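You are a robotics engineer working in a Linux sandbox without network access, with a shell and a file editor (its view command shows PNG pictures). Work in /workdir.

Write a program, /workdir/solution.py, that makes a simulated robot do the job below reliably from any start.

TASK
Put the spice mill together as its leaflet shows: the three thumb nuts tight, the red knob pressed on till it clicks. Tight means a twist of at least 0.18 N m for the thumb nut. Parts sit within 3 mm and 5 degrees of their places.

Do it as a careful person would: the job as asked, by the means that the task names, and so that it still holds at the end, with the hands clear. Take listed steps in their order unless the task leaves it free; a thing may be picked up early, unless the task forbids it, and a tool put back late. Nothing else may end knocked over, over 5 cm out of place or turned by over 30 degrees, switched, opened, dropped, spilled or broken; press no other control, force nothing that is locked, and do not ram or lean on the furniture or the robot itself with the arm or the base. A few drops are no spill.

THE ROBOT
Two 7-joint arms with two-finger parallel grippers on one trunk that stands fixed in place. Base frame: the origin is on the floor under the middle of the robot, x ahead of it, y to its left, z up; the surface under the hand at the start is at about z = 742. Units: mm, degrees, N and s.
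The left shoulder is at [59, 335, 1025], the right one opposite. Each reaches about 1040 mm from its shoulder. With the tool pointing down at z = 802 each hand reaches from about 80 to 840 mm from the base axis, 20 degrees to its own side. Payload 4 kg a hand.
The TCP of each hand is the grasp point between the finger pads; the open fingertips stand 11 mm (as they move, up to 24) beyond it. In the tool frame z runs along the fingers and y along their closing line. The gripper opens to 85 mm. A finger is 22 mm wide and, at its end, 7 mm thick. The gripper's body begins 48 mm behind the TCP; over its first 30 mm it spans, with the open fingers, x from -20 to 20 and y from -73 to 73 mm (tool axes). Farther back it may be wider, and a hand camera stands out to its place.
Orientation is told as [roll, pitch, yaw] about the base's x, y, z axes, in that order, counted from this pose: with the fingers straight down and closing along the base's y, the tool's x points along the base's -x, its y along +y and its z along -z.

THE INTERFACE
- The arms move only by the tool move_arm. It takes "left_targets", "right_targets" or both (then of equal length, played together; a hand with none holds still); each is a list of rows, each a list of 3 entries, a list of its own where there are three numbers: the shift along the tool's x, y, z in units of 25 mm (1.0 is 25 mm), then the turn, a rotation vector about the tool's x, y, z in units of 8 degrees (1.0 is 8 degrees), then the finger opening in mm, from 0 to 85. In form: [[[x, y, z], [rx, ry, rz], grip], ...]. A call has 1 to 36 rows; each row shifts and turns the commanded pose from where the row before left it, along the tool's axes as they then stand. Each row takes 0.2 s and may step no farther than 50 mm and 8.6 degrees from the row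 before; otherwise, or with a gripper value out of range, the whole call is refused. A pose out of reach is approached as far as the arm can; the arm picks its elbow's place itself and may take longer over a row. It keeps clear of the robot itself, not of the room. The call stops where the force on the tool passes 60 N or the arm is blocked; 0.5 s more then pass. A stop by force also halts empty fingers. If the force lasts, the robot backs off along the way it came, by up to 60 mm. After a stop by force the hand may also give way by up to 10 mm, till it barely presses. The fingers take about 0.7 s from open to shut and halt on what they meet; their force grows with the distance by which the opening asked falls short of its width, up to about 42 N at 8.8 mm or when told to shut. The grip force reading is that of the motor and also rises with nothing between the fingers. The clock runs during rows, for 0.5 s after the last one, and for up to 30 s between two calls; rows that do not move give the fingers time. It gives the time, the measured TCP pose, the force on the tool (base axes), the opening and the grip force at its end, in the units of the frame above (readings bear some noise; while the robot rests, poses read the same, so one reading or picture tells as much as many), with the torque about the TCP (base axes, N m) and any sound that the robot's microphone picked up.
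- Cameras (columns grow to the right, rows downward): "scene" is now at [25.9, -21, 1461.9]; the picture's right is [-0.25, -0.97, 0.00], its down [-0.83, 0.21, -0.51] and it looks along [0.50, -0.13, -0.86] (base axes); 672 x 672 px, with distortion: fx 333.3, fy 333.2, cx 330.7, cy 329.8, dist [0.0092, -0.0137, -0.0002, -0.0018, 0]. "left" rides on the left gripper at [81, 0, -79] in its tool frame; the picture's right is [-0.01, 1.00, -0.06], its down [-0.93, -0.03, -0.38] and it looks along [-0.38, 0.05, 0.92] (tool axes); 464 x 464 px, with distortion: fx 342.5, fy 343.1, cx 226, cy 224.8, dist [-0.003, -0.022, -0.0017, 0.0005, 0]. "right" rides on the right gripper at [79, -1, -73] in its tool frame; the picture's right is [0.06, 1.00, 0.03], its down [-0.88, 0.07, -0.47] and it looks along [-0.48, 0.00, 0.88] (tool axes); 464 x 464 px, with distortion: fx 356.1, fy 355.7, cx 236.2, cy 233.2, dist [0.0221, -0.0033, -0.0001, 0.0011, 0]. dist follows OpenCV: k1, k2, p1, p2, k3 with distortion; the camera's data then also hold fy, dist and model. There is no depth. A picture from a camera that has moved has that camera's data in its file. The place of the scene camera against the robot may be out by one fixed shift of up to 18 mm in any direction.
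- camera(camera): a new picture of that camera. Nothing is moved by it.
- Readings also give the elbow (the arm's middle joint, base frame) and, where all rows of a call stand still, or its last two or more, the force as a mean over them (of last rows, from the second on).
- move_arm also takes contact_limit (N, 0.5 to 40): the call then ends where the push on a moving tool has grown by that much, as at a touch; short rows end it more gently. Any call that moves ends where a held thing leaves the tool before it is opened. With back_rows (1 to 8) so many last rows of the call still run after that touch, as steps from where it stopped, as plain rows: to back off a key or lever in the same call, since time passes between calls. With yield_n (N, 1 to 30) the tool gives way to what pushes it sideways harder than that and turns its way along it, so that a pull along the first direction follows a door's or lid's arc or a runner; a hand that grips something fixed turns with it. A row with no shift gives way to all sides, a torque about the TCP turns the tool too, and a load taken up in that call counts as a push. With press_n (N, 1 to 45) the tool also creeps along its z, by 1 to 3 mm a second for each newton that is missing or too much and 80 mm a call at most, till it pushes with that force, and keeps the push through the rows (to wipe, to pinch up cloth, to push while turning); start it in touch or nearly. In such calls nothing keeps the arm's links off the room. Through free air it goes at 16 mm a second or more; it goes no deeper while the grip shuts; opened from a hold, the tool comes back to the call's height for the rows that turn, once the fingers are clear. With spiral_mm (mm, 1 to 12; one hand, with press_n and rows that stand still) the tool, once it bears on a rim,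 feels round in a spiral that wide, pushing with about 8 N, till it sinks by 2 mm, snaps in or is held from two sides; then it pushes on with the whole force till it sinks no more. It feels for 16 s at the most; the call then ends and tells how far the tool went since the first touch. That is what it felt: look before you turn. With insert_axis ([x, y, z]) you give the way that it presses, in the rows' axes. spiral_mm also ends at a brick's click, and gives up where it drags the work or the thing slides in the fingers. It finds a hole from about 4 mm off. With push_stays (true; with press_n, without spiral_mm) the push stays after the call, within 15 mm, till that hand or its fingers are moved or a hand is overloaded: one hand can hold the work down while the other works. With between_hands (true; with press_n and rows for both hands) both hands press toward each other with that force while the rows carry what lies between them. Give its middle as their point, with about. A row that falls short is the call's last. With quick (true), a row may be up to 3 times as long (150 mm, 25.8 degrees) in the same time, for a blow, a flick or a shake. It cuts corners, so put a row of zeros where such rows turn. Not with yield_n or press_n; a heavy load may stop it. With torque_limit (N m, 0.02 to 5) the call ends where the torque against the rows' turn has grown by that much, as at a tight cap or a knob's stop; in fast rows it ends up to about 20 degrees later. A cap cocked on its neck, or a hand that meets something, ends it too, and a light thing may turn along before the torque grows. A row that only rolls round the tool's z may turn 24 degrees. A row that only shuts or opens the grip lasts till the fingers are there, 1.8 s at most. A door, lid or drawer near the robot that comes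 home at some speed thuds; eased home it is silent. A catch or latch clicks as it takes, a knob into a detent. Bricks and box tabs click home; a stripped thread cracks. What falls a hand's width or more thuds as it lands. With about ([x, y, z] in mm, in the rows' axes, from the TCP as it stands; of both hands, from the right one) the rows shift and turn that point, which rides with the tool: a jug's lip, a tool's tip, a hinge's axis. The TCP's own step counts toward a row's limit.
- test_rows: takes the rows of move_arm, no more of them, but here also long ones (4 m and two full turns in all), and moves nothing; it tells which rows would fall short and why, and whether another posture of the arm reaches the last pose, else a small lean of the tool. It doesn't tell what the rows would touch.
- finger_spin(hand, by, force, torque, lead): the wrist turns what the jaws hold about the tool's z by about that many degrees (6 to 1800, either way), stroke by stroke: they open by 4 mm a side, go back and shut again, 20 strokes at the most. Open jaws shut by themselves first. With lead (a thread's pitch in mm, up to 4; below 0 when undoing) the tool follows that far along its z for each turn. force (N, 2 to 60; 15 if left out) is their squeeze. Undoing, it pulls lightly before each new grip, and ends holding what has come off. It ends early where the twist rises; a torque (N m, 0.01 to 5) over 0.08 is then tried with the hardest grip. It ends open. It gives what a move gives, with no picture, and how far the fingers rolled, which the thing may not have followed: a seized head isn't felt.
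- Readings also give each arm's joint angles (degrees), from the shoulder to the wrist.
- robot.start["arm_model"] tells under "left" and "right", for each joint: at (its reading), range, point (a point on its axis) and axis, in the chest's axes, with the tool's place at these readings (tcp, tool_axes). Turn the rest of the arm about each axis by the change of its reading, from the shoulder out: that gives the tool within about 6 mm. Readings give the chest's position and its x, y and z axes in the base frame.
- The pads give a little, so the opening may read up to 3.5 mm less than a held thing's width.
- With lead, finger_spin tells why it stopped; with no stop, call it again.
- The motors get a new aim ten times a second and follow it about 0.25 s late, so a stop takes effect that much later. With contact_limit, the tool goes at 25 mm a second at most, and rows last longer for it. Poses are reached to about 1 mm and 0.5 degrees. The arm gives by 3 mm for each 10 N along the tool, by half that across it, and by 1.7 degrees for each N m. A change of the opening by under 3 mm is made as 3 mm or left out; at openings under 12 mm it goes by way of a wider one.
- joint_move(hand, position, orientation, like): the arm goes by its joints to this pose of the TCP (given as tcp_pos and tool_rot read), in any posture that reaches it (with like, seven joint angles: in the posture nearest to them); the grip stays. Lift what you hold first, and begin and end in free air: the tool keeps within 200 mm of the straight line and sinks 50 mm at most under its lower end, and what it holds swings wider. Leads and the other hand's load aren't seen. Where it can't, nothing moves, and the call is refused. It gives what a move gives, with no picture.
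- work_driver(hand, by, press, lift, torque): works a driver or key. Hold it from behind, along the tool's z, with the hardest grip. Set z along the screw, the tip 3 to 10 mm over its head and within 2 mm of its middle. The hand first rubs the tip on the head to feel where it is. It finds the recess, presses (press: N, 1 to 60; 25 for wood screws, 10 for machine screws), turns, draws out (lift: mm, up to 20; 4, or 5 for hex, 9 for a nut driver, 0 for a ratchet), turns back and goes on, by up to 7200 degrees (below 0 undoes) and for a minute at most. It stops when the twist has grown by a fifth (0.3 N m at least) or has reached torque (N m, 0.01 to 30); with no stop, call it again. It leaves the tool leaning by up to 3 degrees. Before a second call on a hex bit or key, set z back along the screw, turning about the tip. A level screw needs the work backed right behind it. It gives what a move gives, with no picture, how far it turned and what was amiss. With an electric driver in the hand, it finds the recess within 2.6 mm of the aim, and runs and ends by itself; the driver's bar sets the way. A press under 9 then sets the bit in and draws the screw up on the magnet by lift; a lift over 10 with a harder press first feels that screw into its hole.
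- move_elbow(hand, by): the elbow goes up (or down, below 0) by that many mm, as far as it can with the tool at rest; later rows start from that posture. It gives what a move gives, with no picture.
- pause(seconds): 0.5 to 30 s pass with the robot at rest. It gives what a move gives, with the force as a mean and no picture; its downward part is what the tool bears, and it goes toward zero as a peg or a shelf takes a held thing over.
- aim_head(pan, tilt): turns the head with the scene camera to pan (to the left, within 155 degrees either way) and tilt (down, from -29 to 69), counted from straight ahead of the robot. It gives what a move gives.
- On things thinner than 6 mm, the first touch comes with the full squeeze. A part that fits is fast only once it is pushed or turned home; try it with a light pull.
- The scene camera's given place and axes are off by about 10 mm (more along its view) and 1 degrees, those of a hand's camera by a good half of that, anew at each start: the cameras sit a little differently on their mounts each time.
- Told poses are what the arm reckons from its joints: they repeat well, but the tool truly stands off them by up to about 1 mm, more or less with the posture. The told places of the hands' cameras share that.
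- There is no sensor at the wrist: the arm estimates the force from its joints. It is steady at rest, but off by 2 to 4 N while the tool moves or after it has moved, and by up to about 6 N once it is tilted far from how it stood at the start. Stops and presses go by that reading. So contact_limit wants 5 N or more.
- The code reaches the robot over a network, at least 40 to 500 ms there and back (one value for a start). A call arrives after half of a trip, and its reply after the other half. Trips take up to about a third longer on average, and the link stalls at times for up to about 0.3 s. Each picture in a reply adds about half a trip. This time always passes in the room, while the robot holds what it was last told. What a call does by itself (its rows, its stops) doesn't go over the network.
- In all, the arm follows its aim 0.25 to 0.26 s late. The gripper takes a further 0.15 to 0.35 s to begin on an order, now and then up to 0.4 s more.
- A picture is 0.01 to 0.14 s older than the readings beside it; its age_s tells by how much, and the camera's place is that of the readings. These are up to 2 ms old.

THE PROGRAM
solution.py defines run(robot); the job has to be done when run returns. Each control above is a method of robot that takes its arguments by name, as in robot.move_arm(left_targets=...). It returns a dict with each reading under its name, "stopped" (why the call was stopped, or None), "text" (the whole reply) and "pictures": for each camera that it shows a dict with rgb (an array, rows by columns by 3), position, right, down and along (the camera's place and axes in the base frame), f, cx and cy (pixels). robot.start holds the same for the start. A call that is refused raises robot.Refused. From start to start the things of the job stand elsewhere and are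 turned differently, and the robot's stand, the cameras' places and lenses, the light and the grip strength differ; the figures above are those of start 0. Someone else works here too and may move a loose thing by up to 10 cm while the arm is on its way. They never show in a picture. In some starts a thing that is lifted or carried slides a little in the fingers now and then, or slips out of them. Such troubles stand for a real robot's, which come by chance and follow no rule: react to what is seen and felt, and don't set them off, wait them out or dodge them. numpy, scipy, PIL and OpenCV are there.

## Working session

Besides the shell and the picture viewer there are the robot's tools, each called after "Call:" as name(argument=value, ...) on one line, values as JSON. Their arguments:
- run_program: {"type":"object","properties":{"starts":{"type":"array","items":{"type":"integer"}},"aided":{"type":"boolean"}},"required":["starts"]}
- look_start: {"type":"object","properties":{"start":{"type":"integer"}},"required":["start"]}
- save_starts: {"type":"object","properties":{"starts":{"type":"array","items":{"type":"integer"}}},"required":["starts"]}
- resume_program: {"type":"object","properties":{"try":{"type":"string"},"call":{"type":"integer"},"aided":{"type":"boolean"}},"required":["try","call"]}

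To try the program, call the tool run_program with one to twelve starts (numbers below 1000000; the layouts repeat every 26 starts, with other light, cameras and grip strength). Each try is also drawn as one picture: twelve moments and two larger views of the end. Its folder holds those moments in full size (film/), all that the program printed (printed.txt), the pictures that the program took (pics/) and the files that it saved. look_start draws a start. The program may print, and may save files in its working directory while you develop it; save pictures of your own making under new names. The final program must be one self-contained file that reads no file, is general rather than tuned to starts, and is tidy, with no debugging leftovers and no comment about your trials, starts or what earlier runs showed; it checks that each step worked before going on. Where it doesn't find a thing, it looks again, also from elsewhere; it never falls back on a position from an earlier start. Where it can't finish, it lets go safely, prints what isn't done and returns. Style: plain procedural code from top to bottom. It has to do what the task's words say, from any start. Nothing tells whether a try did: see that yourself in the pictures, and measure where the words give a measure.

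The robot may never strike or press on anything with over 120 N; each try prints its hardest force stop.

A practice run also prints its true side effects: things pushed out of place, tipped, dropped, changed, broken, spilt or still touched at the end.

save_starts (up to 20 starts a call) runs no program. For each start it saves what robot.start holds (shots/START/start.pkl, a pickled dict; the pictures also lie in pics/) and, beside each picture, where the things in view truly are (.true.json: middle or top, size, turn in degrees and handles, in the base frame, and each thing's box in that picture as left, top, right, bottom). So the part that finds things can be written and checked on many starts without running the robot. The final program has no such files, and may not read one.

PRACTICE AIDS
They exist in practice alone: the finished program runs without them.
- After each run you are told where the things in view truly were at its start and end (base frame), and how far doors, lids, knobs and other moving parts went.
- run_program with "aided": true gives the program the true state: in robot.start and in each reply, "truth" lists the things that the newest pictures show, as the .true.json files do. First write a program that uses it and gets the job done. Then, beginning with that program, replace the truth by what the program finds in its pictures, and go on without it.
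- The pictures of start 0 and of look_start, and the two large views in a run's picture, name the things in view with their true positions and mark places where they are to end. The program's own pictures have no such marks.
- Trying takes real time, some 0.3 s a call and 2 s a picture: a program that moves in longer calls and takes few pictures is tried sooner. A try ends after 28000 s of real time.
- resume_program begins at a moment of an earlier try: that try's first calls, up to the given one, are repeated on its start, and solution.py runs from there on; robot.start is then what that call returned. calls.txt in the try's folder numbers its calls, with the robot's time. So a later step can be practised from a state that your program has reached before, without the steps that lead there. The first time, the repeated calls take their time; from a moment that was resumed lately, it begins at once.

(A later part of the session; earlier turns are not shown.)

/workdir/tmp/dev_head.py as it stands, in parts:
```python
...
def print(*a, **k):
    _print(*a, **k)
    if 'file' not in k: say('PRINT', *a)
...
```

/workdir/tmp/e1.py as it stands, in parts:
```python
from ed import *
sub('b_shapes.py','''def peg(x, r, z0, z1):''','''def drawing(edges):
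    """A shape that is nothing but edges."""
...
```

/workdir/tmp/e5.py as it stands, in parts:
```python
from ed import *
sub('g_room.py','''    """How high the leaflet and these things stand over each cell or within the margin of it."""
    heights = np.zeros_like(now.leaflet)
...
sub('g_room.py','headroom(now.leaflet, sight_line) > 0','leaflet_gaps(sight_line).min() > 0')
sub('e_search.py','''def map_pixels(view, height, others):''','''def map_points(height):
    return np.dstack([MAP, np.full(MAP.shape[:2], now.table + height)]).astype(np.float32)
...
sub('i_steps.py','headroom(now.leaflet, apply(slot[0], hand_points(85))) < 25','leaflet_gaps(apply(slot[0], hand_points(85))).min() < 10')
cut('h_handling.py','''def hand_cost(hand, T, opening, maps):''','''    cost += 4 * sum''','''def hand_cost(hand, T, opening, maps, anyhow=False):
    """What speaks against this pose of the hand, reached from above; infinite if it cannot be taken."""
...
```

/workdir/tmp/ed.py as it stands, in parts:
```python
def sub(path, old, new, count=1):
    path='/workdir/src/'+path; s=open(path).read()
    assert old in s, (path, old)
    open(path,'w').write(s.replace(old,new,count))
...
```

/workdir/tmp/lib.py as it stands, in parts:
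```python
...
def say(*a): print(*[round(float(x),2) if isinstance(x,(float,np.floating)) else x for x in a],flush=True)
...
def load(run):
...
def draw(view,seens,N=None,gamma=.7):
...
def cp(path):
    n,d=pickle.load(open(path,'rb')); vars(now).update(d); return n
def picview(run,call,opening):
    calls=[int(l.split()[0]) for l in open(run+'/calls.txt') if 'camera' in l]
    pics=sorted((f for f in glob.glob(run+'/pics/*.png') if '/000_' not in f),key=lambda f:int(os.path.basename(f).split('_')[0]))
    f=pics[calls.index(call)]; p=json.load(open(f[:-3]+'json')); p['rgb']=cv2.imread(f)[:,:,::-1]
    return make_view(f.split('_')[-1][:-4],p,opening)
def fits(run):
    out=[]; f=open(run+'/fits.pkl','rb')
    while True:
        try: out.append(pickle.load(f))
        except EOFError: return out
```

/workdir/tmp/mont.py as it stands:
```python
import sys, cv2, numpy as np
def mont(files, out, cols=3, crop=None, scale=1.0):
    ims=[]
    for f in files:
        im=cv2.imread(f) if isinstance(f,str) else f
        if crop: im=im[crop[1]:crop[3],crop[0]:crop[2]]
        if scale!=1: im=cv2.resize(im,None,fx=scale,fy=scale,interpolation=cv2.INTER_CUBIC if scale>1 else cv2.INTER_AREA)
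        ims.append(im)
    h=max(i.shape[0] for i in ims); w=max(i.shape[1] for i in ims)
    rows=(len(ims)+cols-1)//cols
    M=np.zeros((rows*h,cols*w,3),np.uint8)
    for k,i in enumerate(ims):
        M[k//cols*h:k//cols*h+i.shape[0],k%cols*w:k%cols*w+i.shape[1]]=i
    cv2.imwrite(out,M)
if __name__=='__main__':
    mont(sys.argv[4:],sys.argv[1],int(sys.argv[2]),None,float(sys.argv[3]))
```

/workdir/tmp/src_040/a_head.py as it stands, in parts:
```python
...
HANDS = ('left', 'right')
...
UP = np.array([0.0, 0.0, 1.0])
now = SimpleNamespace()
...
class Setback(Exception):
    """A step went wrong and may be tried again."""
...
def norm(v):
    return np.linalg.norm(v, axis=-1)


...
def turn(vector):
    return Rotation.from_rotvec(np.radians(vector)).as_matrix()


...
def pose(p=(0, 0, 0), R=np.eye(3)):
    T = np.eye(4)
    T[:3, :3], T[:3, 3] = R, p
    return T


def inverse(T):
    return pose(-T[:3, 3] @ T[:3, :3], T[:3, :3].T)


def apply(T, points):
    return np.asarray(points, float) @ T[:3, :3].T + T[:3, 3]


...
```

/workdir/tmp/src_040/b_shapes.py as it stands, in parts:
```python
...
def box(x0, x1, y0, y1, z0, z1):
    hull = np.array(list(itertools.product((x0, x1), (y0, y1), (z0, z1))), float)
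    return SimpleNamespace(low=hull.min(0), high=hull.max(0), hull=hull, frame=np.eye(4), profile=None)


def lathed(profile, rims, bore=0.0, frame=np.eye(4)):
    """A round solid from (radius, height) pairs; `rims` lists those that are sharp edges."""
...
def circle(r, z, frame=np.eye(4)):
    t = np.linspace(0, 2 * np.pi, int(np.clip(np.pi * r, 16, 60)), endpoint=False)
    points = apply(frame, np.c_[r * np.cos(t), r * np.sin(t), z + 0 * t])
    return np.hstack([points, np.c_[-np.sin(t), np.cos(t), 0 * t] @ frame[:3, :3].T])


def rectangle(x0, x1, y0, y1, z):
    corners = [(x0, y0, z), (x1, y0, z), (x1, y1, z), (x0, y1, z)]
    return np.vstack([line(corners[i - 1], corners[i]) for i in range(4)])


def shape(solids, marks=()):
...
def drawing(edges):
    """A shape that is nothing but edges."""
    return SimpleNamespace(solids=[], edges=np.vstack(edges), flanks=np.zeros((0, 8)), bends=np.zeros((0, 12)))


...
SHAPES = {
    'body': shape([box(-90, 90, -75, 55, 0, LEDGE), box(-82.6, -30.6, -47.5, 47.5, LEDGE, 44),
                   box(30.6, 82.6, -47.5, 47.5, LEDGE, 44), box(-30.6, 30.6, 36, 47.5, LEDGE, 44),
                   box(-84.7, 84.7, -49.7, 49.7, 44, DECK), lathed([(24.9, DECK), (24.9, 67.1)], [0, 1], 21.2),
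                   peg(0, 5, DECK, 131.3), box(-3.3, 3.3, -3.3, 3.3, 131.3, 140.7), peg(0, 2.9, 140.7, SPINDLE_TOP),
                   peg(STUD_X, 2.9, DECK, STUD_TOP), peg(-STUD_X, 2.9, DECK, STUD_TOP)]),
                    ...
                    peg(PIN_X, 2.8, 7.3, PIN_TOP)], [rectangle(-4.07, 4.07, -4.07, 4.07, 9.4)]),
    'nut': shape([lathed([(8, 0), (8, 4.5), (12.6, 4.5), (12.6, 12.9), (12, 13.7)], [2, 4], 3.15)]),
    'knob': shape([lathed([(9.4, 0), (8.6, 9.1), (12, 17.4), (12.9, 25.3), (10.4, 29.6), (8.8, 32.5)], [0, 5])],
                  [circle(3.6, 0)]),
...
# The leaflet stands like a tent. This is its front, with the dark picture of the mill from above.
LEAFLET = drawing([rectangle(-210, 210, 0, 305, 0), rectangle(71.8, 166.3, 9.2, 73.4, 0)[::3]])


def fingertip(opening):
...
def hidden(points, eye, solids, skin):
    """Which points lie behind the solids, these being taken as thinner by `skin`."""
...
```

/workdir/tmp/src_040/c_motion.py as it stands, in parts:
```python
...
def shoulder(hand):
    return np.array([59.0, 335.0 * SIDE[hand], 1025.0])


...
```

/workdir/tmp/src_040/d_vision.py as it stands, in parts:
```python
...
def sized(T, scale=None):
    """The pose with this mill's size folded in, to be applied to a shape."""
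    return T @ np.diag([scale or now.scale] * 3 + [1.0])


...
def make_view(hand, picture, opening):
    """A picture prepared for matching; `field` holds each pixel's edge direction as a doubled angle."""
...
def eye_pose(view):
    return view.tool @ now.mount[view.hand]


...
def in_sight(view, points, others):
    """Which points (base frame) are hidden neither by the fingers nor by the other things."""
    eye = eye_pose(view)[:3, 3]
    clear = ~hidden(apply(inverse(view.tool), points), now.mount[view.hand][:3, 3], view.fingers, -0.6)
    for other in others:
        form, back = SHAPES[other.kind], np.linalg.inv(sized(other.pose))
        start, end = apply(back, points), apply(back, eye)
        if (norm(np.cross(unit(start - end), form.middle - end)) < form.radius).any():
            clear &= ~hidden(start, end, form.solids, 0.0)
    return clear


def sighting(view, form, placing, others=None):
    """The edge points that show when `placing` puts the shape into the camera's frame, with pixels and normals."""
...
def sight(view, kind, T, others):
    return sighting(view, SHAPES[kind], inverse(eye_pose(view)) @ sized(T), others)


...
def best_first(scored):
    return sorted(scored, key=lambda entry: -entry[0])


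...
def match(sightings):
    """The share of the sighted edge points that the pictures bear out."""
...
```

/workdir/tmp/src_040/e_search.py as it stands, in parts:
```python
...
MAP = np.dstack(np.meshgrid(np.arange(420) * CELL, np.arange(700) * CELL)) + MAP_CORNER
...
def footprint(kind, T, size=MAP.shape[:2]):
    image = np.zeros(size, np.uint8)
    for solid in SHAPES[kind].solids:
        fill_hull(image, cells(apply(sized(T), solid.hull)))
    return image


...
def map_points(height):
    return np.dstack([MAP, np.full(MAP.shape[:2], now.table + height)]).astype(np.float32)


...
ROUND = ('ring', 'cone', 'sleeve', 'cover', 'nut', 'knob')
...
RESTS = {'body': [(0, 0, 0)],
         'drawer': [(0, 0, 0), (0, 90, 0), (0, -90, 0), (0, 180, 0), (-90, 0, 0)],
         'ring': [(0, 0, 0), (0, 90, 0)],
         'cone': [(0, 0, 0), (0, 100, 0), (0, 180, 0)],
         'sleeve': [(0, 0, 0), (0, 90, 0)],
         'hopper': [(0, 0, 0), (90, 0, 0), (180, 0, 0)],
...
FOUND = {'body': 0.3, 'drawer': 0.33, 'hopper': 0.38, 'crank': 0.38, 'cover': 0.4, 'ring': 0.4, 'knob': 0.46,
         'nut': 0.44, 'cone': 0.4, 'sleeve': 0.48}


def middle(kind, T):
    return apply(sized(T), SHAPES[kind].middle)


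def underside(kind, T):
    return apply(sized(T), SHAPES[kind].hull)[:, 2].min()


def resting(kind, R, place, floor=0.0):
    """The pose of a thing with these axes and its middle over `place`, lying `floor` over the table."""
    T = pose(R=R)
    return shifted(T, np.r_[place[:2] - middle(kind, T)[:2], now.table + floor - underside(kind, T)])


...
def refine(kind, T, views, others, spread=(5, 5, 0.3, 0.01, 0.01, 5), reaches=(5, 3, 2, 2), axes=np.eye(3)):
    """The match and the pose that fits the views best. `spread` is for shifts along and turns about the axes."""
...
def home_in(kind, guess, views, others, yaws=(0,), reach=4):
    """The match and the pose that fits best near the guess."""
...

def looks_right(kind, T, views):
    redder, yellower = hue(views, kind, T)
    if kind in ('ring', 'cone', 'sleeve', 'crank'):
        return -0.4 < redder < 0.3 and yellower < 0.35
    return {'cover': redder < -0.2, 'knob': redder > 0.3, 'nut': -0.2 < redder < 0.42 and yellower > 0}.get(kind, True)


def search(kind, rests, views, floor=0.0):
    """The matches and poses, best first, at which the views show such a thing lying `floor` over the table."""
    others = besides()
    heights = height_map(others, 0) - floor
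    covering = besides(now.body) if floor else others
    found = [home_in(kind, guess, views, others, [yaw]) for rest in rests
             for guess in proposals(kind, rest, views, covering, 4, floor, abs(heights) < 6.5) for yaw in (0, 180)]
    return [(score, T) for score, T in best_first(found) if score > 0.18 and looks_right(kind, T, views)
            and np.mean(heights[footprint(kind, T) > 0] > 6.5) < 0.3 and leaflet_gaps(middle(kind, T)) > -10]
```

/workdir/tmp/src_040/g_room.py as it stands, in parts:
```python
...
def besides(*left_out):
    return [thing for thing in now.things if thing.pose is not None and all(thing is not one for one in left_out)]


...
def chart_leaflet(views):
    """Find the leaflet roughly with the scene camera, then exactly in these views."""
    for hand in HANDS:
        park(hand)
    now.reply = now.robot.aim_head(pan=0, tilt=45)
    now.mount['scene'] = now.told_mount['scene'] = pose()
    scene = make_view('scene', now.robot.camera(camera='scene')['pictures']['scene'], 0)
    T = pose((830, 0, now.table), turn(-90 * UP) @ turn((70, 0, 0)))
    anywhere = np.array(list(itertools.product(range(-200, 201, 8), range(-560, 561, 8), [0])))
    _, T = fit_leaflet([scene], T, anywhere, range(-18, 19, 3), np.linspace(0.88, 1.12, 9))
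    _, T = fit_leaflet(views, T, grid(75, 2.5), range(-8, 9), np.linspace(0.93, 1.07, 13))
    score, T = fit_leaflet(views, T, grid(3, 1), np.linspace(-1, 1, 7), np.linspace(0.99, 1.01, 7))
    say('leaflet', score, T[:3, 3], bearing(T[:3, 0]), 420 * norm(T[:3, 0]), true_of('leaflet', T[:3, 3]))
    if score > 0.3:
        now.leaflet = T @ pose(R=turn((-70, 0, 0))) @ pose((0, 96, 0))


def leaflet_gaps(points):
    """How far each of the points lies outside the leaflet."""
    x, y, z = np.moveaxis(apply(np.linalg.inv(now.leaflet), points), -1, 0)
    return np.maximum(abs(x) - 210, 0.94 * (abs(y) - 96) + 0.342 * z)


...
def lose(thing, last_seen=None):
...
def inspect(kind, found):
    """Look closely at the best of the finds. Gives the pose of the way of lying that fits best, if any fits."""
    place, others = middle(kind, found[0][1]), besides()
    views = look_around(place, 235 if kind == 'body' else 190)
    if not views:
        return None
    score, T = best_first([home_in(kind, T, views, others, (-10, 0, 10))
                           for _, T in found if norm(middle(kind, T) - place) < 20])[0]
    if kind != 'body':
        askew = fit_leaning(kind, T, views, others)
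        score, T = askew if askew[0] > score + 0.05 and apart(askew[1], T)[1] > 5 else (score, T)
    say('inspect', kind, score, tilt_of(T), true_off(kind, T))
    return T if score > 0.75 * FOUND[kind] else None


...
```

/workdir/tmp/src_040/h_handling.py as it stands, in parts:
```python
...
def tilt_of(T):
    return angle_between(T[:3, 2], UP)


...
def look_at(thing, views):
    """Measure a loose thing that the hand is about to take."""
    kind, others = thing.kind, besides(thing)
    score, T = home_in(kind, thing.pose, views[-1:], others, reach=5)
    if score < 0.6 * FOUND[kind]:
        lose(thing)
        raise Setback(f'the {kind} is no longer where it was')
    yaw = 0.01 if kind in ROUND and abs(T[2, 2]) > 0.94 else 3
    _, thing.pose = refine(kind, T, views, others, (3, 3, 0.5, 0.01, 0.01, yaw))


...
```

View /workdir/tmp/m.png

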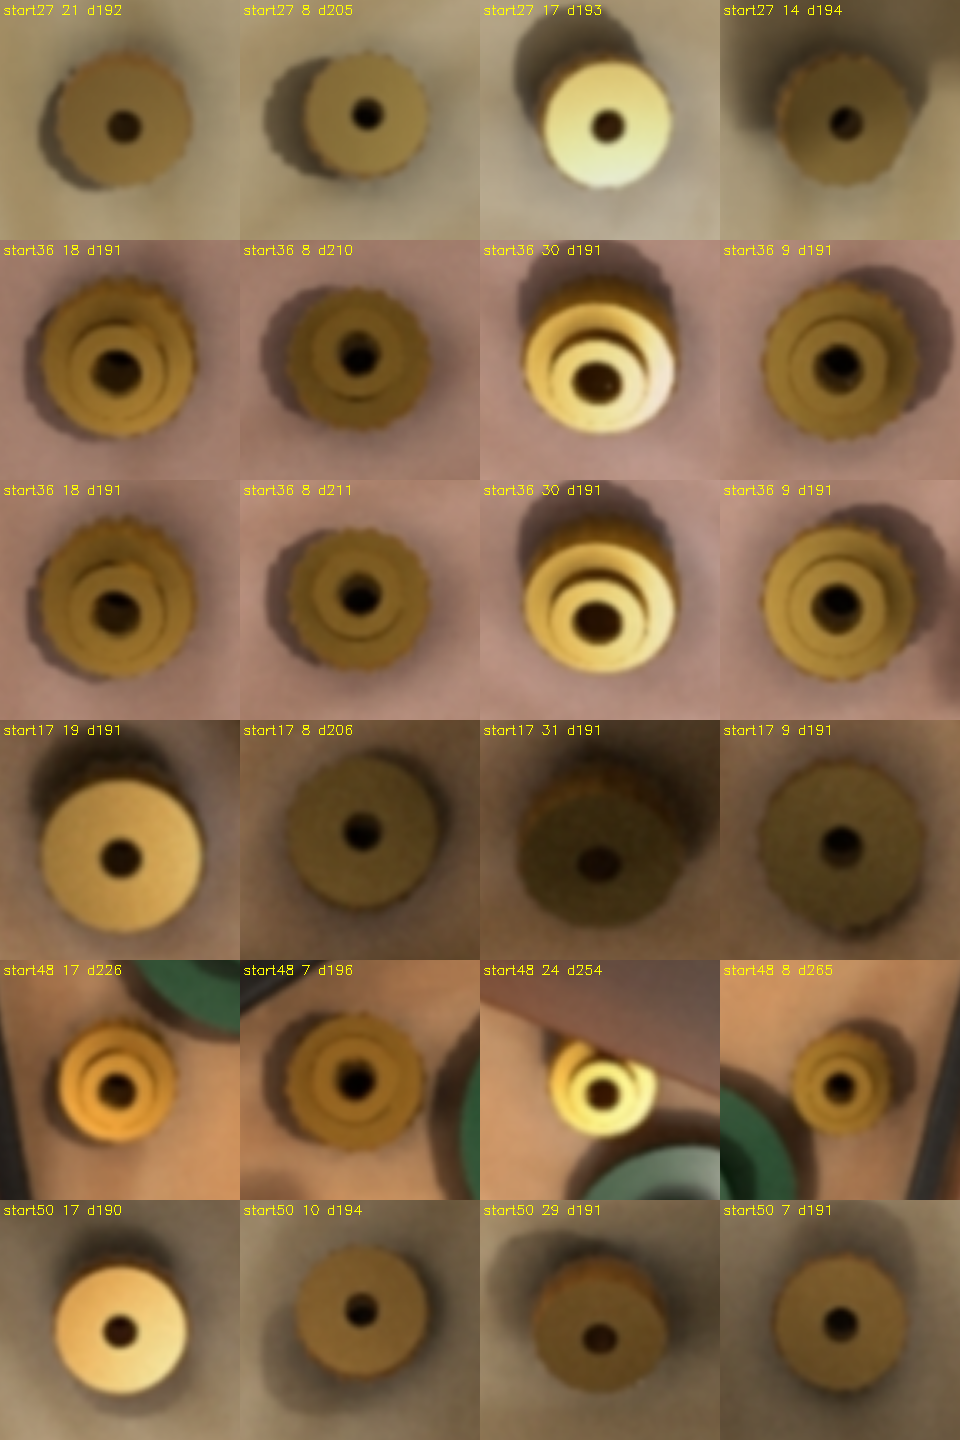

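```bash
cd /workdir && cat > tmp/w3.py <<'EOF'
exec(open('/workdir/tmp/lib.py').read())
cases=pickle.load(open('tmp/nutcases.pkl','rb'))
want=[('040_start48',125),('029_start36',102),('029_start36',117)]
for run,n in want:
    run='runs/'+run; cp(run+'/cp_01.pkl')
    f=[f for f in fits(run) if f['n']==n][0]
    V=[picview(run,c,o) for c,o in f['views']]
    others=[SimpleNamespace(kind=k,pose=p) for k,p in f['others']]
    T=f['F']; print(run,tilt_of(T))
    for name,rs,zs in (('bore',np.arange(2.8,5.2,.2),(0,)),('collar',np.arange(6.6,9.2,.2),(0,2,4.5)),('rim',np.arange(11.6,13.6,.2),(3.5,4.5,5.5))):
        for z in zs:
            print(name,z,[(round(r,1),round(float(match([sighting(v,drawing([circle(r,z)]),inverse(eye_pose(v))@sized(T),others) for v in V])),2)) for r in rs.tolist()])
EOF
python3 tmp/w3.py
```

```text
runs/040_start48 0.0036244048854601175
bore 0 [(2.8, 0.1), (3.0, 0.12), (3.2, 0.14), (3.4, 0.16), (3.6, 0.18), (3.8, 0.18), (4.0, 0.21), (4.2, 0.18), (4.4, 0.18), (4.6, 0.16), (4.8, 0.15), (5.0, 0.13), (5.2, 0.13)]
collar 0 [(6.6, 0.13), (6.8, 0.13), (7.0, 0.12), (7.2, 0.14), (7.4, 0.15), (7.6, 0.15), (7.8, 0.16), (8.0, 0.17), (8.2, 0.17), (8.4, 0.19), (8.6, 0.2), (8.8, 0.2), (9.0, 0.2)]
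collar 2 [(6.6, 0.19), (6.8, 0.2), (7.0, 0.2), (7.2, 0.19), (7.4, 0.19), (7.6, 0.18), (7.8, 0.19), (8.0, 0.19), (8.2, 0.19), (8.4, 0.19), (8.6, 0.18), (8.8, 0.18), (9.0, 0.19)]
collar 4.5 [(6.6, 0.25), (6.8, 0.26), (7.0, 0.26), (7.2, 0.24), (7.4, 0.23), (7.6, 0.22), (7.8, 0.21), (8.0, 0.2), (8.2, 0.21), (8.4, 0.2), (8.6, 0.2), (8.8, 0.2), (9.0, 0.19)]
rim 3.5 [(11.6, 0.29), (11.8, 0.33), (12.0, 0.37), (12.2, 0.39), (12.4, 0.41), (12.6, 0.42), (12.8, 0.4), (13.0, 0.39), (13.2, 0.36), (13.4, 0.33)]
rim 4.5 [(11.6, 0.31), (11.8, 0.34), (12.0, 0.38), (12.2, 0.39), (12.4, 0.41), (12.6, 0.44), (12.8, 0.43), (13.0, 0.41), (13.2, 0.39), (13.4, 0.36)]
rim 5.5 [(11.6, 0.35), (11.8, 0.36), (12.0, 0.38), (12.2, 0.4), (12.4, 0.43), (12.6, 0.46), (12.8, 0.46), (13.0, 0.45), (13.2, 0.43), (13.4, 0.4)]
runs/029_start36 179.99637053030386
bore 0 [(2.8, 0.26), (3.0, 0.38), (3.2, 0.51), (3.4, 0.62), (3.6, 0.71), (3.8, 0.74), (4.0, 0.7), (4.2, 0.61), (4.4, 0.48), (4.6, 0.34), (4.8, 0.22), (5.0, 0.12), (5.2, 0.06)]
collar 0 [(6.6, 0.14), (6.8, 0.24), (7.0, 0.35), (7.2, 0.41), (7.4, 0.43), (7.6, 0.39), (7.8, 0.36), (8.0, 0.36), (8.2, 0.36), (8.4, 0.33), (8.6, 0.29), (8.8, 0.24), (9.0, 0.22)]
collar 2 [(6.6, 0.24), (6.8, 0.3), (7.0, 0.33), (7.2, 0.34), (7.4, 0.31), (7.6, 0.29), (7.8, 0.32), (8.0, 0.34), (8.2, 0.36), (8.4, 0.36), (8.6, 0.35), (8.8, 0.3), (9.0, 0.24)]
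collar 4.5 [(6.6, 0.29), (6.8, 0.29), (7.0, 0.3), (7.2, 0.29), (7.4, 0.3), (7.6, 0.31), (7.8, 0.34), (8.0, 0.34), (8.2, 0.33), (8.4, 0.3), (8.6, 0.26), (8.8, 0.23), (9.0, 0.19)]
rim 3.5 [(11.6, 0.41), (11.8, 0.5), (12.0, 0.58), (12.2, 0.62), (12.4, 0.63), (12.6, 0.6), (12.8, 0.55), (13.0, 0.47), (13.2, 0.37), (13.4, 0.29)]
rim 4.5 [(11.6, 0.33), (11.8, 0.44), (12.0, 0.52), (12.2, 0.6), (12.4, 0.64), (12.6, 0.63), (12.8, 0.61), (13.0, 0.54), (13.2, 0.45), (13.4, 0.37)]
rim 5.5 [(11.6, 0.26), (11.8, 0.33), (12.0, 0.41), (12.2, 0.48), (12.4, 0.56), (12.6, 0.61), (12.8, 0.63), (13.0, 0.61), (13.2, 0.56), (13.4, 0.47)]
runs/029_start36 179.99637260191946
bore 0 [(2.8, 0.25), (3.0, 0.38), (3.2, 0.52), (3.4, 0.65), (3.6, 0.73), (3.8, 0.75), (4.0, 0.7), (4.2, 0.6), (4.4, 0.46), (4.6, 0.32), (4.8, 0.2), (5.0, 0.11), (5.2, 0.05)]
collar 0 [(6.6, 0.15), (6.8, 0.27), (7.0, 0.39), (7.2, 0.49), (7.4, 0.5), (7.6, 0.44), (7.8, 0.34), (8.0, 0.29), (8.2, 0.31), (8.4, 0.33), (8.6, 0.33), (8.8, 0.31), (9.0, 0.28)]
collar 2 [(6.6, 0.25), (6.8, 0.32), (7.0, 0.36), (7.2, 0.38), (7.4, 0.35), (7.6, 0.31), (7.8, 0.31), (8.0, 0.34), (8.2, 0.36), (8.4, 0.38), (8.6, 0.36), (8.8, 0.33), (9.0, 0.27)]
collar 4.5 [(6.6, 0.29), (6.8, 0.32), (7.0, 0.33), (7.2, 0.32), (7.4, 0.31), (7.6, 0.31), (7.8, 0.35), (8.0, 0.36), (8.2, 0.36), (8.4, 0.31), (8.6, 0.26), (8.8, 0.22), (9.0, 0.18)]
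rim 3.5 [(11.6, 0.45), (11.8, 0.55), (12.0, 0.63), (12.2, 0.66), (12.4, 0.64), (12.6, 0.59), (12.8, 0.54), (13.0, 0.45), (13.2, 0.37), (13.4, 0.29)]
rim 4.5 [(11.6, 0.38), (11.8, 0.47), (12.0, 0.55), (12.2, 0.61), (12.4, 0.63), (12.6, 0.61), (12.8, 0.59), (13.0, 0.53), (13.2, 0.45), (13.4, 0.37)]
rim 5.5 [(11.6, 0.3), (11.8, 0.35), (12.0, 0.42), (12.2, 0.49), (12.4, 0.55), (12.6, 0.59), (12.8, 0.61), (13.0, 0.61), (13.2, 0.56), (13.4, 0.48)]
```

```bash
cd /workdir && cat > tmp/w4.py <<'EOF'
exec(open('/workdir/tmp/lib.py').read())
from multiprocessing import Pool
OLDN=SHAPES['nut']
NEW=shape([lathed([(7.4, 0), (8, 4.5), (12.6, 4.5), (12.6, 12.9), (12, 13.7)], [0, 2, 4])],[circle(3.75,0),circle(3.15,13.7)])
def flip(kind,T):
    floor = underside(kind, T) - now.table
    return [resting(kind, T[:3, :3] @ turn(rest), middle(kind, T), floor) for rest in RESTS[kind] if 180 in rest and abs(T[2, 2]) > 0.94]
def work(run):
    out=[]
    if not os.path.exists(run+'/fits.pkl') or not os.path.exists(run+'/cp_01.pkl'): return out
    cp(run+'/cp_01.pkl'); seen=set()
    for f in fits(run):
        k=f['kind']; key=tuple(sorted(f['views']))
        if f['who'] in('inspect','look_at') and key not in seen and flip(k,f['F']) and (f['who']=='inspect' or len(key)==1):
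            seen.add(key)
            ts=[t for t in f['truth'] if t['name'].endswith(k)]
            t=min(ts,key=lambda t:norm(np.array(t['centre'])-middle(k,f['F']))) if ts else None
            if t and norm(np.array(t['centre'])-middle(k,f['F']))>4: continue
            try: V=[picview(run,c,o) for c,o in f['views']]
            except Exception: continue
            others=[SimpleNamespace(kind=kk,pose=p) for kk,p in f['others']]
            A,B=f['F'],flip(k,f['F'])[0]
            if A[2,2]<0: A,B=B,A
            r=[]
            for m in (OLDN,NEW) if k=='nut' else (OLDN,):
                SHAPES['nut']=m
                r+=[home_in(k,T,V,others,reach=5)[0] for T in (A,B)]
            out.append((k,f['who'],t and t.get('tilt'),run[5:],f['n'],np.array(r)))
    return out
with Pool(8) as p: R=sum(p.map(work,sorted(glob.glob('runs/029*')+glob.glob('runs/034*')+glob.glob('runs/040*'))),[])
pickle.dump(R,open('tmp/flip.pkl','wb'))
for k in SHAPES:
  for who in ('inspect','look_at'):
    up=[r for r in R if r[0]==k and r[1]==who and r[2] is not None and r[2]<10]
    if up:
        a=np.array([r[5] for r in up]); print(k,who,len(up),'mean',a.mean(0),'min up',a[:,::2].min(0),'min margin',(a[:,::2]-a[:,1::2]).min(0))
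for r in R:
    if r[2] is None and r[0]=='nut' or (r[2] or 0)>10: print(r)
EOF
nproc; time python3 tmp/w4.py
```

```text
2
drawer inspect 2 mean [0.49 0.44] min up [0.45] min margin [0.05]
drawer look_at 76 mean [0.55 0.53] min up [0.39] min margin [-0.08]
cone inspect 2 mean [0.58 0.21] min up [0.56] min margin [0.34]
cone look_at 54 mean [0.52 0.31] min up [0.32] min margin [0.05]
hopper inspect 1 mean [0.66 0.41] min up [0.66] min margin [0.26]
hopper look_at 54 mean [0.69 0.36] min up [0.57] min margin [0.23]
cover inspect 1 mean [0.61 0.45] min up [0.61] min margin [0.16]
cover look_at 61 mean [0.7  0.47] min up [0.55] min margin [0.16]
nut inspect 11 mean [0.66 0.5  0.67 0.35] min up [0.53 0.56] min margin [0.09 0.22]
nut look_at 185 mean [0.71 0.43 0.71 0.36] min up [0.51 0.51] min margin [0.05 0.19]
knob look_at 48 mean [0.62 0.24] min up [0.56] min margin [0.3]
('nut', 'inspect', None, '029_start36', 102, array([0.49, 0.62, 0.5 , 0.63]))
('nut', 'look_at', None, '029_start36', 111, array([0.76, 0.52, 0.76, 0.38]))
('nut', 'look_at', None, '029_start36', 113, array([0.81, 0.37, 0.81, 0.36]))
('nut', 'inspect', None, '029_start36', 117, array([0.51, 0.59, 0.5 , 0.63]))
('nut', 'look_at', None, '029_start36', 124, array([0.72, 0.38, 0.72, 0.3 ]))
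('nut', 'look_at', None, '029_start36', 126, array([0.76, 0.4 , 0.76, 0.35]))
('nut', 'look_at', None, '029_start36', 149, array([0.5 , 0.56, 0.51, 0.56]))
('nut', 'look_at', None, '029_start36', 151, array([0.4 , 0.46, 0.44, 0.55]))
('nut', 'inspect', None, '029_start36', 159, array([0.19, 0.2 , 0.2 , 0.17]))
('nut', 'inspect', None, '029_start36', 176, array([0.21, 0.2 , 0.23, 0.17]))
('nut', 'inspect', None, '029_start36', 192, array([0.22, 0.17, 0.22, 0.18]))
('nut', 'look_at', None, '029_start36', 208, array([0.79, 0.49, 0.79, 0.41]))
('nut', 'look_at', None, '029_start36', 210, array([0.79, 0.42, 0.79, 0.36]))
('nut', 'look_at', None, '029_start36', 262, array([0.57, 0.58, 0.58, 0.63]))
('nut', 'look_at', None, '029_start36', 264, array([0.5 , 0.52, 0.53, 0.54]))
('nut', 'inspect', 180, '040_start48', 123, array([0.51, 0.52, 0.52, 0.48]))
('nut', 'look_at', 180, '040_start48', 201, array([0.49, 0.52, 0.49, 0.41]))
('nut', 'look_at', 180, '040_start48', 203, array([0.48, 0.42, 0.48, 0.4 ]))
('nut', 'look_at', None, '040_start48', 209, array([0.52, 0.47, 0.53, 0.55]))
('nut', 'look_at', None, '040_start48', 211, array([0.4 , 0.43, 0.4 , 0.45]))
real	0m26.126s
user	0m49.016s
sys	0m1.188s
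```

```bash
cd /workdir && cat > tmp/w5.py <<'EOF'
exec(open('/workdir/tmp/lib.py').read())
SHAPES['nut']=shape([lathed([(7.4, 0), (8, 4.5), (12.6, 4.5), (12.6, 12.9), (12, 13.7)], [0, 2, 4])],[circle(3.75,0),circle(3.15,13.7)])
want=[('040_start48',201),('040_start48',203),('040_start48',211),('029_start36',151),('029_start36',264)]
ims=[]
for run,n in want:
    run='runs/'+run; cp(run+'/cp_01.pkl')
    f=[f for f in fits(run) if f['n']==n][0]
    V=[picview(run,c,o) for c,o in f['views']]
    T=f['F']
    if T[2,2]>0: T=resting('nut',turn((0,180,0)),middle('nut',T),underside('nut',T)-now.table)
    print(underside('nut',T)-now.table)
    s,T=home_in('nut',T,V,[],reach=5)
    S=sight(V[0],'nut',T,[])
    ims.append(draw(V[0],[S],150))
    S.pixels=np.array([S.pixels.min(0),S.pixels.max(0)]); ims.append(draw(V[0],[S],150))
run='runs/040_start43'; cp(run+'/cp_01.pkl')
for f in fits(run):
    if f['kind']=='nut' and f['who']=='look_at' and abs(f['F'][2,2])<.5 and len(f['views'])==1:
        V=[picview(run,c,o) for c,o in f['views']]
        S=sight(V[0],'nut',f['F'],[]); ims.append(draw(V[0],[S],150))
        S.pixels=np.array([S.pixels.min(0),S.pixels.max(0)]); ims.append(draw(V[0],[S],150))
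mont(ims,'tmp/m.png',4)
EOF
python3 tmp/w5.py
```

```text
-0.68702465635306
-1.1030736437973019
-0.4448025288327244
-0.26806449470927873
-0.15081230406292434
```

View /workdir/tmp/m.png

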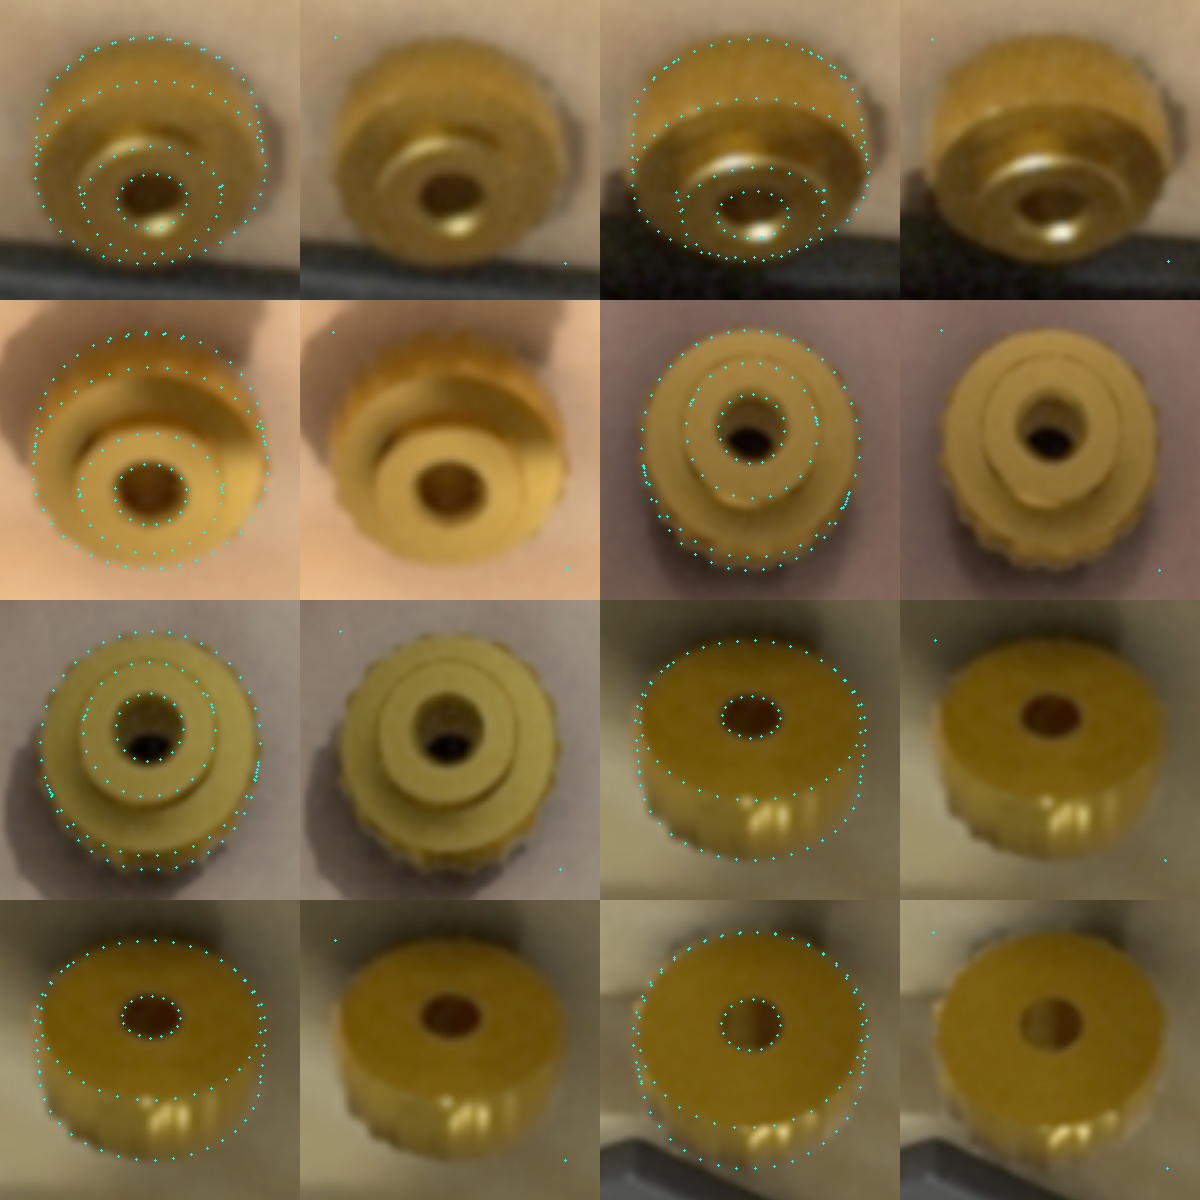

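```bash
cd /workdir && cat > tmp/w6.py <<'EOF'
exec(open('/workdir/tmp/lib.py').read())
want=[('040_start48',123),('040_start48',201),('040_start48',203),('040_start48',211),('040_start48',209),('029_start36',102),('029_start36',117),('029_start36',149),('029_start36',151),('029_start36',262),('029_start36',264),
 ('040_start43',122),('029_start36',270),('034_start17',9),('029_start36',157)]
C=[]
for run,n in want:
    run='runs/'+run; cp(run+'/cp_01.pkl')
    f=[f for f in fits(run) if f['n']==n][0]
    V=[picview(run,c,o) for c,o in f['views']]
    T=f['F']
    if T[2,2]>0.9: T=resting('nut',turn((0,180,0)),middle('nut',T),0)
    C.append((dict(vars(now)),V,T,[SimpleNamespace(kind=kk,pose=p) for kk,p in f['others']]))
def model(p):
    rc,zc,rs,zs,b=p
    return shape([lathed([(rc, 0), (rc, zc), (rs, zs), (12.6,zs+.6), (12.6, 12.9), (12, 13.7)], [0, 2, 5])],[circle(b,0),circle(3.15,13.7)])
def score(p):
    SHAPES['nut']=model(p); out=[]
    for st,V,T,o in C:
        vars(now).update(st); out.append(refine('nut',T,V,o,(5,5,.6,.01,.01,5))[0])
    return np.array(out)
p=np.array([7.6,3.6,12,5.6,3.75]); best=score(p); print(p,best,best.mean())
for it in range(3):
    for i in range(5):
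        for d in (.3,-.3) if it<2 else (.15,-.15):
            while True:
                q=p.copy(); q[i]+=d; s=score(q)
                if s.mean()>best.mean(): p,best=q,s
                else: break
    print(p,best,best.mean(),flush=True)
EOF
time python3 tmp/w6.py
```

```text
[ 7.6   3.6  12.    5.6   3.75] [0.54 0.22 0.2  0.23 0.35 0.62 0.63 0.58 0.55 0.6  0.59 0.4  0.42 0.3  0.41] 0.4419575393405964
[ 7.3   4.5  12.3   3.8   3.75] [0.55 0.32 0.27 0.41 0.63 0.66 0.68 0.59 0.58 0.64 0.62 0.48 0.55 0.4  0.5 ] 0.526583533847743
[ 7.3   4.5  12.    3.5   3.75] [0.56 0.37 0.26 0.47 0.64 0.65 0.67 0.57 0.58 0.62 0.63 0.48 0.54 0.39 0.49] 0.5285100359496865
[ 7.45  4.2  12.    3.5   3.6 ] [0.55 0.45 0.25 0.51 0.62 0.65 0.66 0.6  0.6  0.62 0.62 0.48 0.54 0.4  0.5 ] 0.5355040469506227
real	0m21.658s
user	0m21.185s
sys	0m0.110s
```

```bash
cd /workdir && sed -i 's/^NEW=.*/NEW=shape([lathed([(7.5,0),(7.5,3.5),(12,3.5),(12.6,4.3),(12.6,12.9),(12,13.7)], [0, 2, 5])],[circle(3.7,0),circle(3.15,13.7)])/' tmp/w4.py && python3 tmp/w4.py | grep nut; sed -i 's/\[0, 2, 5\]/[0, 1, 2, 5]/' tmp/w4.py && python3 tmp/w4.py | grep nut
```

```text
nut inspect 11 mean [0.66 0.5  0.67 0.35] min up [0.53 0.55] min margin [0.09 0.15]
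nut look_at 185 mean [0.71 0.43 0.71 0.42] min up [0.51 0.51] min margin [0.05 0.15]
('nut', 'inspect', None, '029_start36', 102, array([0.49, 0.62, 0.49, 0.65]))
('nut', 'look_at', None, '029_start36', 111, array([0.76, 0.52, 0.77, 0.53]))
('nut', 'look_at', None, '029_start36', 113, array([0.81, 0.37, 0.81, 0.42]))
('nut', 'inspect', None, '029_start36', 117, array([0.51, 0.59, 0.51, 0.66]))
('nut', 'look_at', None, '029_start36', 124, array([0.72, 0.38, 0.72, 0.48]))
('nut', 'look_at', None, '029_start36', 126, array([0.76, 0.4 , 0.77, 0.43]))
('nut', 'look_at', None, '029_start36', 149, array([0.5 , 0.56, 0.51, 0.6 ]))
('nut', 'look_at', None, '029_start36', 151, array([0.4 , 0.46, 0.45, 0.6 ]))
('nut', 'inspect', None, '029_start36', 159, array([0.19, 0.2 , 0.19, 0.17]))
('nut', 'inspect', None, '029_start36', 176, array([0.21, 0.2 , 0.23, 0.19]))
('nut', 'inspect', None, '029_start36', 192, array([0.22, 0.17, 0.22, 0.18]))
('nut', 'look_at', None, '029_start36', 208, array([0.79, 0.49, 0.79, 0.53]))
('nut', 'look_at', None, '029_start36', 210, array([0.79, 0.42, 0.79, 0.4 ]))
('nut', 'look_at', None, '029_start36', 262, array([0.57, 0.58, 0.57, 0.62]))
('nut', 'look_at', None, '029_start36', 264, array([0.5 , 0.52, 0.52, 0.64]))
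('nut', 'inspect', 180, '040_start48', 123, array([0.51, 0.52, 0.52, 0.54]))
('nut', 'look_at', 180, '040_start48', 201, array([0.49, 0.52, 0.51, 0.5 ]))
('nut', 'look_at', 180, '040_start48', 203, array([0.48, 0.42, 0.48, 0.5 ]))
('nut', 'look_at', None, '040_start48', 209, array([0.52, 0.47, 0.53, 0.64]))
('nut', 'look_at', None, '040_start48', 211, array([0.4 , 0.43, 0.4 , 0.58]))
nut inspect 11 mean [0.66 0.5  0.67 0.32] min up [0.53 0.55] min margin [0.09 0.18]
nut look_at 185 mean [0.71 0.43 0.71 0.39] min up [0.51 0.51] min margin [0.05 0.18]
('nut', 'inspect', None, '029_start36', 102, array([0.49, 0.62, 0.49, 0.64]))
('nut', 'look_at', None, '029_start36', 111, array([0.76, 0.52, 0.77, 0.5 ]))
('nut', 'look_at', None, '029_start36', 113, array([0.81, 0.37, 0.81, 0.39]))
('nut', 'inspect', None, '029_start36', 117, array([0.51, 0.59, 0.51, 0.65]))
('nut', 'look_at', None, '029_start36', 124, array([0.72, 0.38, 0.72, 0.45]))
('nut', 'look_at', None, '029_start36', 126, array([0.76, 0.4 , 0.77, 0.4 ]))
('nut', 'look_at', None, '029_start36', 149, array([0.5 , 0.56, 0.51, 0.6 ]))
('nut', 'look_at', None, '029_start36', 151, array([0.4 , 0.46, 0.45, 0.6 ]))
('nut', 'inspect', None, '029_start36', 159, array([0.19, 0.2 , 0.19, 0.16]))
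('nut', 'inspect', None, '029_start36', 176, array([0.21, 0.2 , 0.23, 0.18]))
('nut', 'inspect', None, '029_start36', 192, array([0.22, 0.17, 0.22, 0.17]))
('nut', 'look_at', None, '029_start36', 208, array([0.79, 0.49, 0.79, 0.49]))
('nut', 'look_at', None, '029_start36', 210, array([0.79, 0.42, 0.79, 0.37]))
('nut', 'look_at', None, '029_start36', 262, array([0.57, 0.58, 0.57, 0.63]))
('nut', 'look_at', None, '029_start36', 264, array([0.5 , 0.52, 0.52, 0.63]))
('nut', 'inspect', 180, '040_start48', 123, array([0.51, 0.52, 0.52, 0.52]))
('nut', 'look_at', 180, '040_start48', 201, array([0.49, 0.52, 0.51, 0.49]))
('nut', 'look_at', 180, '040_start48', 203, array([0.48, 0.42, 0.48, 0.48]))
('nut', 'look_at', None, '040_start48', 209, array([0.52, 0.47, 0.53, 0.62]))
('nut', 'look_at', None, '040_start48', 211, array([0.4 , 0.43, 0.4 , 0.55]))
```

```bash
cd /workdir/tmp && cat > e8.py <<'EOF'
from ed import *
sub('b_shapes.py', """    'nut': shape([lathed([(8, 0), (8, 4.5), (12.6, 4.5), (12.6, 12.9), (12, 13.7)], [2, 4], 3.15)]),
""", """    'nut': shape([lathed([(7.5, 0), (7.5, 3.5), (12, 3.5), (12.6, 4.3), (12.6, 12.9), (12, 13.7)], [0, 1, 2, 5])],
                 [circle(3.7, 0), circle(3.15, 13.7)]),
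""")
sub('b_shapes.py', """rectangle(71.8, 166.3, 9.2, 73.4, 0)[::3]])
""", """rectangle(71.8, 166.3, 9.2, 73.4, 0)[::3]])
CARD, CARD_POSE = box(-210, 210, 0, 305, -6, -3), pose((0, -96, 0), turn((70, 0, 0)))
""")
sub('g_room.py', "now.leaflet = T @ pose(R=turn((-70, 0, 0))) @ pose((0, 96, 0))", "now.leaflet = T @ inverse(CARD_POSE)")
sub('g_room.py', "T = pose((830, 0, now.table), turn(-90 * UP) @ turn((70, 0, 0)))", "T = pose((926, 0, now.table), turn(-90 * UP)) @ CARD_POSE")
sub('d_vision.py', '''    """Which points (base frame) are hidden neither by the fingers nor by the other things."""
    eye = eye_pose(view)[:3, 3]
    clear = ~hidden(apply(inverse(view.tool), points), now.mount[view.hand][:3, 3], view.fingers, -0.6)
''', '''    """Which points (base frame) are hidden neither by the fingers nor by the leaflet nor by the other things."""
    eye, to_card = eye_pose(view)[:3, 3], np.linalg.inv(now.leaflet @ CARD_POSE)
    clear = ~hidden(apply(inverse(view.tool), points), now.mount[view.hand][:3, 3], view.fingers, -0.6)
    clear &= ~hidden(apply(to_card, points), apply(to_card, eye), [CARD], 0.0)
''')
sub('e_search.py', '''    covering = besides(now.body) if floor else others
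    found = [home_in(kind, guess, views, others, [yaw]) for rest in rests
             for guess in proposals(kind, rest, views, covering, 4, floor, abs(heights) < 6.5) for yaw in (0, 180)]
    return [(score, T) for score, T in best_first(found) if score > 0.18 and looks_right(kind, T, views)
            and np.mean(heights[footprint(kind, T) > 0] > 6.5) < 0.3 and leaflet_gaps(middle(kind, T)) > -10]
''', '''    covering = besides(now.body) if floor else others
    reach = np.minimum(*(norm(MAP - shoulder(hand)[:2]) for hand in HANDS))
    allowed = (abs(heights) < 6.5) & (leaflet_gaps(map_points(0)) > -12) & (reach < 950)
    found = [home_in(kind, guess, views, others, [yaw]) for rest in rests
             for guess in proposals(kind, rest, views, covering, 4, floor, allowed) for yaw in (0, 180)]
    return [(score, T) for score, T in best_first(found) if score > 0.18 and looks_right(kind, T, views)
            and np.mean(heights[footprint(kind, T) > 0] > 6.5) < 0.3]
''')
sub('e_search.py', '''def looks_right(''', '''def overturned(kind, score, T, views, others):
    """By how much the thing fits better on its other end than with this match at pose T, and its pose then."""
    half_turns = [rest for rest in RESTS[kind] if 180 in rest]
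    if not half_turns or abs(T[2, 2]) < 0.94:
        return -np.inf, T
    guess = resting(kind, T[:3, :3] @ turn(half_turns[0]), middle(kind, T), underside(kind, T) - now.table)
    rival, flipped = home_in(kind, guess, views, others, reach=5)
    return rival - score - UPRIGHT_BONUS.get(kind, 0) * T[2, 2], flipped


def looks_right(''')
sub('e_search.py', """'cone': 0.4, 'sleeve': 0.48}
""", """'cone': 0.4, 'sleeve': 0.48}
# The plainer end of these things also fits a picture of the other end fairly well. This evens that out.
UPRIGHT_BONUS = {'nut': -0.1, 'drawer': 0.05}
""")
sub('g_room.py', '''                           for _, T in found if norm(middle(kind, T) - place) < 20])[0]
''', '''                           for _, T in found if norm(middle(kind, T) - place) < 20])[0]
    gain, flipped = overturned(kind, score, T, views, others)
    say('   flip', gain)
    T = flipped if gain > 0 else T
''')
sub('h_handling.py', '''    if score < 0.6 * FOUND[kind]:
        lose(thing)
        raise Setback(f'the {kind} is no longer where it was')
''', '''    say('   flip', overturned(kind, score, T, views[-1:], others)[0])
    if score < 0.6 * FOUND[kind] or (kind in ROUND and overturned(kind, score, T, views[-1:], others)[0] > 0.04):
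        lose(thing)
        raise Setback(f'the {kind} does not lie as it seemed to')
''')
EOF
python3 e8.py; cd ..; cat > tmp/w7.py <<'EOF'
exec(open('/workdir/tmp/lib.py').read())
from multiprocessing import Pool
def pv(f,o=85):
    p=json.load(open(f[:-3]+'json')); p['rgb']=cv2.imread(f)[:,:,::-1]
    return make_view(f.split('_')[-1][:-4],p,o)
def work(run):
    cp(run+'/cp_01.pkl'); t0=time.time()
    pics=sorted((f for f in glob.glob(run+'/pics/*.png') if '/000_' not in f),key=lambda f:int(os.path.basename(f).split('_')[0]))
    V=[pv(f) for f in pics[8:20]]
    old=[(t.kind,t.pose) for t in now.things if t.pose is not None]
    for t in now.things[1:]: t.pose=None
    out=[]
    for thing in now.things[1:]:
        rests = RESTS[thing.kind]
        on_end = [rest for rest in rests[1:] if thing.kind in ROUND and rest[1] % 180 == 0]
        found = search(thing.kind, rests[:1] + on_end, V)
        if found and found[0][0] > FOUND[thing.kind]:
            thing.pose = found[0][1]
            d=min(norm(middle(k,p)-middle(k,thing.pose)) for k,p in old if k==thing.kind)
            rival=[s for s,T in found if min(norm(middle(k,p)-middle(k,T)) for k,p in old+[(thing.kind,thing.pose)] if k==thing.kind)>20]
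            out.append('%s %.2f/%.2f%s%s'%(thing.kind[:4],found[0][0],max(rival+[0]),' MOVED %d'%d if d>2 else '',' T%d'%tilt_of(thing.pose) if tilt_of(thing.pose)>90 else ''))
        else: out.append(thing.kind+' NONE')
    print(run[9:],*out,round(time.time()-t0),flush=True)
with Pool(2) as p: p.map(work,sys.argv[1:],1)
EOF
python3 tmp/w7.py runs/040_start*
```

```text
start39 hopp 0.73/0.30 draw 0.58/0.20 cove 0.72/0.00 ring 0.69/0.25 cran 0.59/0.31 knob 0.64/0.00 nut 0.75/0.00 nut 0.72/0.00 nut 0.70/0.00 cone 0.48/0.22 MOVED 337 slee 0.76/0.00 18
start40 hopp 0.64/0.31 draw 0.54/0.20 cove 0.73/0.00 ring 0.64/0.24 cran 0.58/0.29 knob 0.62/0.00 nut 0.69/0.00 nut 0.67/0.00 nut 0.66/0.00 cone 0.65/0.22 slee 0.62/0.00 21
start41 hopp 0.70/0.31 draw 0.45/0.19 cove 0.62/0.00 ring 0.65/0.21 cran 0.61/0.23 knob 0.65/0.00 nut 0.71/0.00 nut 0.62/0.00 nut 0.58/0.00 cone 0.55/0.23 slee 0.75/0.00 17
start42 hopp 0.74/0.29 draw 0.55/0.00 cove 0.71/0.00 ring 0.61/0.26 cran 0.60/0.24 knob 0.61/0.45 nut 0.71/0.00 nut 0.68/0.00 nut 0.66/0.00 cone 0.54/0.21 slee 0.75/0.00 15
start43 hopp 0.65/0.36 draw 0.59/0.19 cove 0.64/0.00 ring 0.54/0.23 cran 0.57/0.31 knob 0.58/0.00 nut 0.77/0.00 nut 0.71/0.00 nut 0.67/0.00 cone 0.46/0.22 slee 0.73/0.00 17
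start44 hopp 0.72/0.33 draw 0.56/0.00 cove 0.70/0.00 ring 0.69/0.23 cran 0.60/0.40 knob 0.61/0.00 nut 0.77/0.00 nut 0.73/0.00 nut 0.69/0.00 cone 0.44/0.20 slee 0.68/0.00 16
start45 hopp 0.56/0.30 draw 0.52/0.00 cove 0.75/0.00 ring 0.61/0.24 cran 0.55/0.30 knob 0.64/0.00 nut 0.78/0.22 nut 0.74/0.22 nut 0.71/0.22 cone 0.63/0.00 slee 0.68/0.29 17
start47 hopp 0.67/0.28 draw 0.61/0.00 cove 0.76/0.00 ring 0.71/0.22 cran 0.58/0.32 knob 0.55/0.38 nut 0.74/0.00 nut 0.73/0.29 nut 0.69/0.29 cone 0.64/0.22 slee 0.73/0.00 17
start48 hopp 0.64/0.29 draw 0.49/0.00 cove 0.63/0.00 ring 0.68/0.21 cran 0.59/0.53 knob 0.59/0.00 nut 0.72/0.29 nut 0.71/0.29 nut 0.70/0.29 cone 0.68/0.19 slee 0.72/0.32 15
start49 hopp 0.64/0.28 draw 0.53/0.00 cove 0.67/0.00 ring 0.66/0.20 cran 0.58/0.24 knob 0.58/0.20 nut 0.71/0.27 nut 0.70/0.27 nut 0.69/0.27 cone 0.57/0.00 slee 0.68/0.25 15
start50 hopp 0.72/0.25 draw 0.53/0.21 cove 0.74/0.00 ring 0.61/0.23 cran 0.64/0.30 knob 0.63/0.38 nut 0.74/0.00 nut 0.69/0.00 nut 0.68/0.00 cone 0.57/0.22 slee 0.73/0.23 15
start51 hopp 0.67/0.31 draw 0.56/0.00 cove 0.66/0.00 ring 0.63/0.20 cran 0.58/0.30 knob 0.62/0.00 nut 0.72/0.00 nut 0.66/0.00 nut 0.65/0.00 cone 0.67/0.27 slee 0.70/0.00 15
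```

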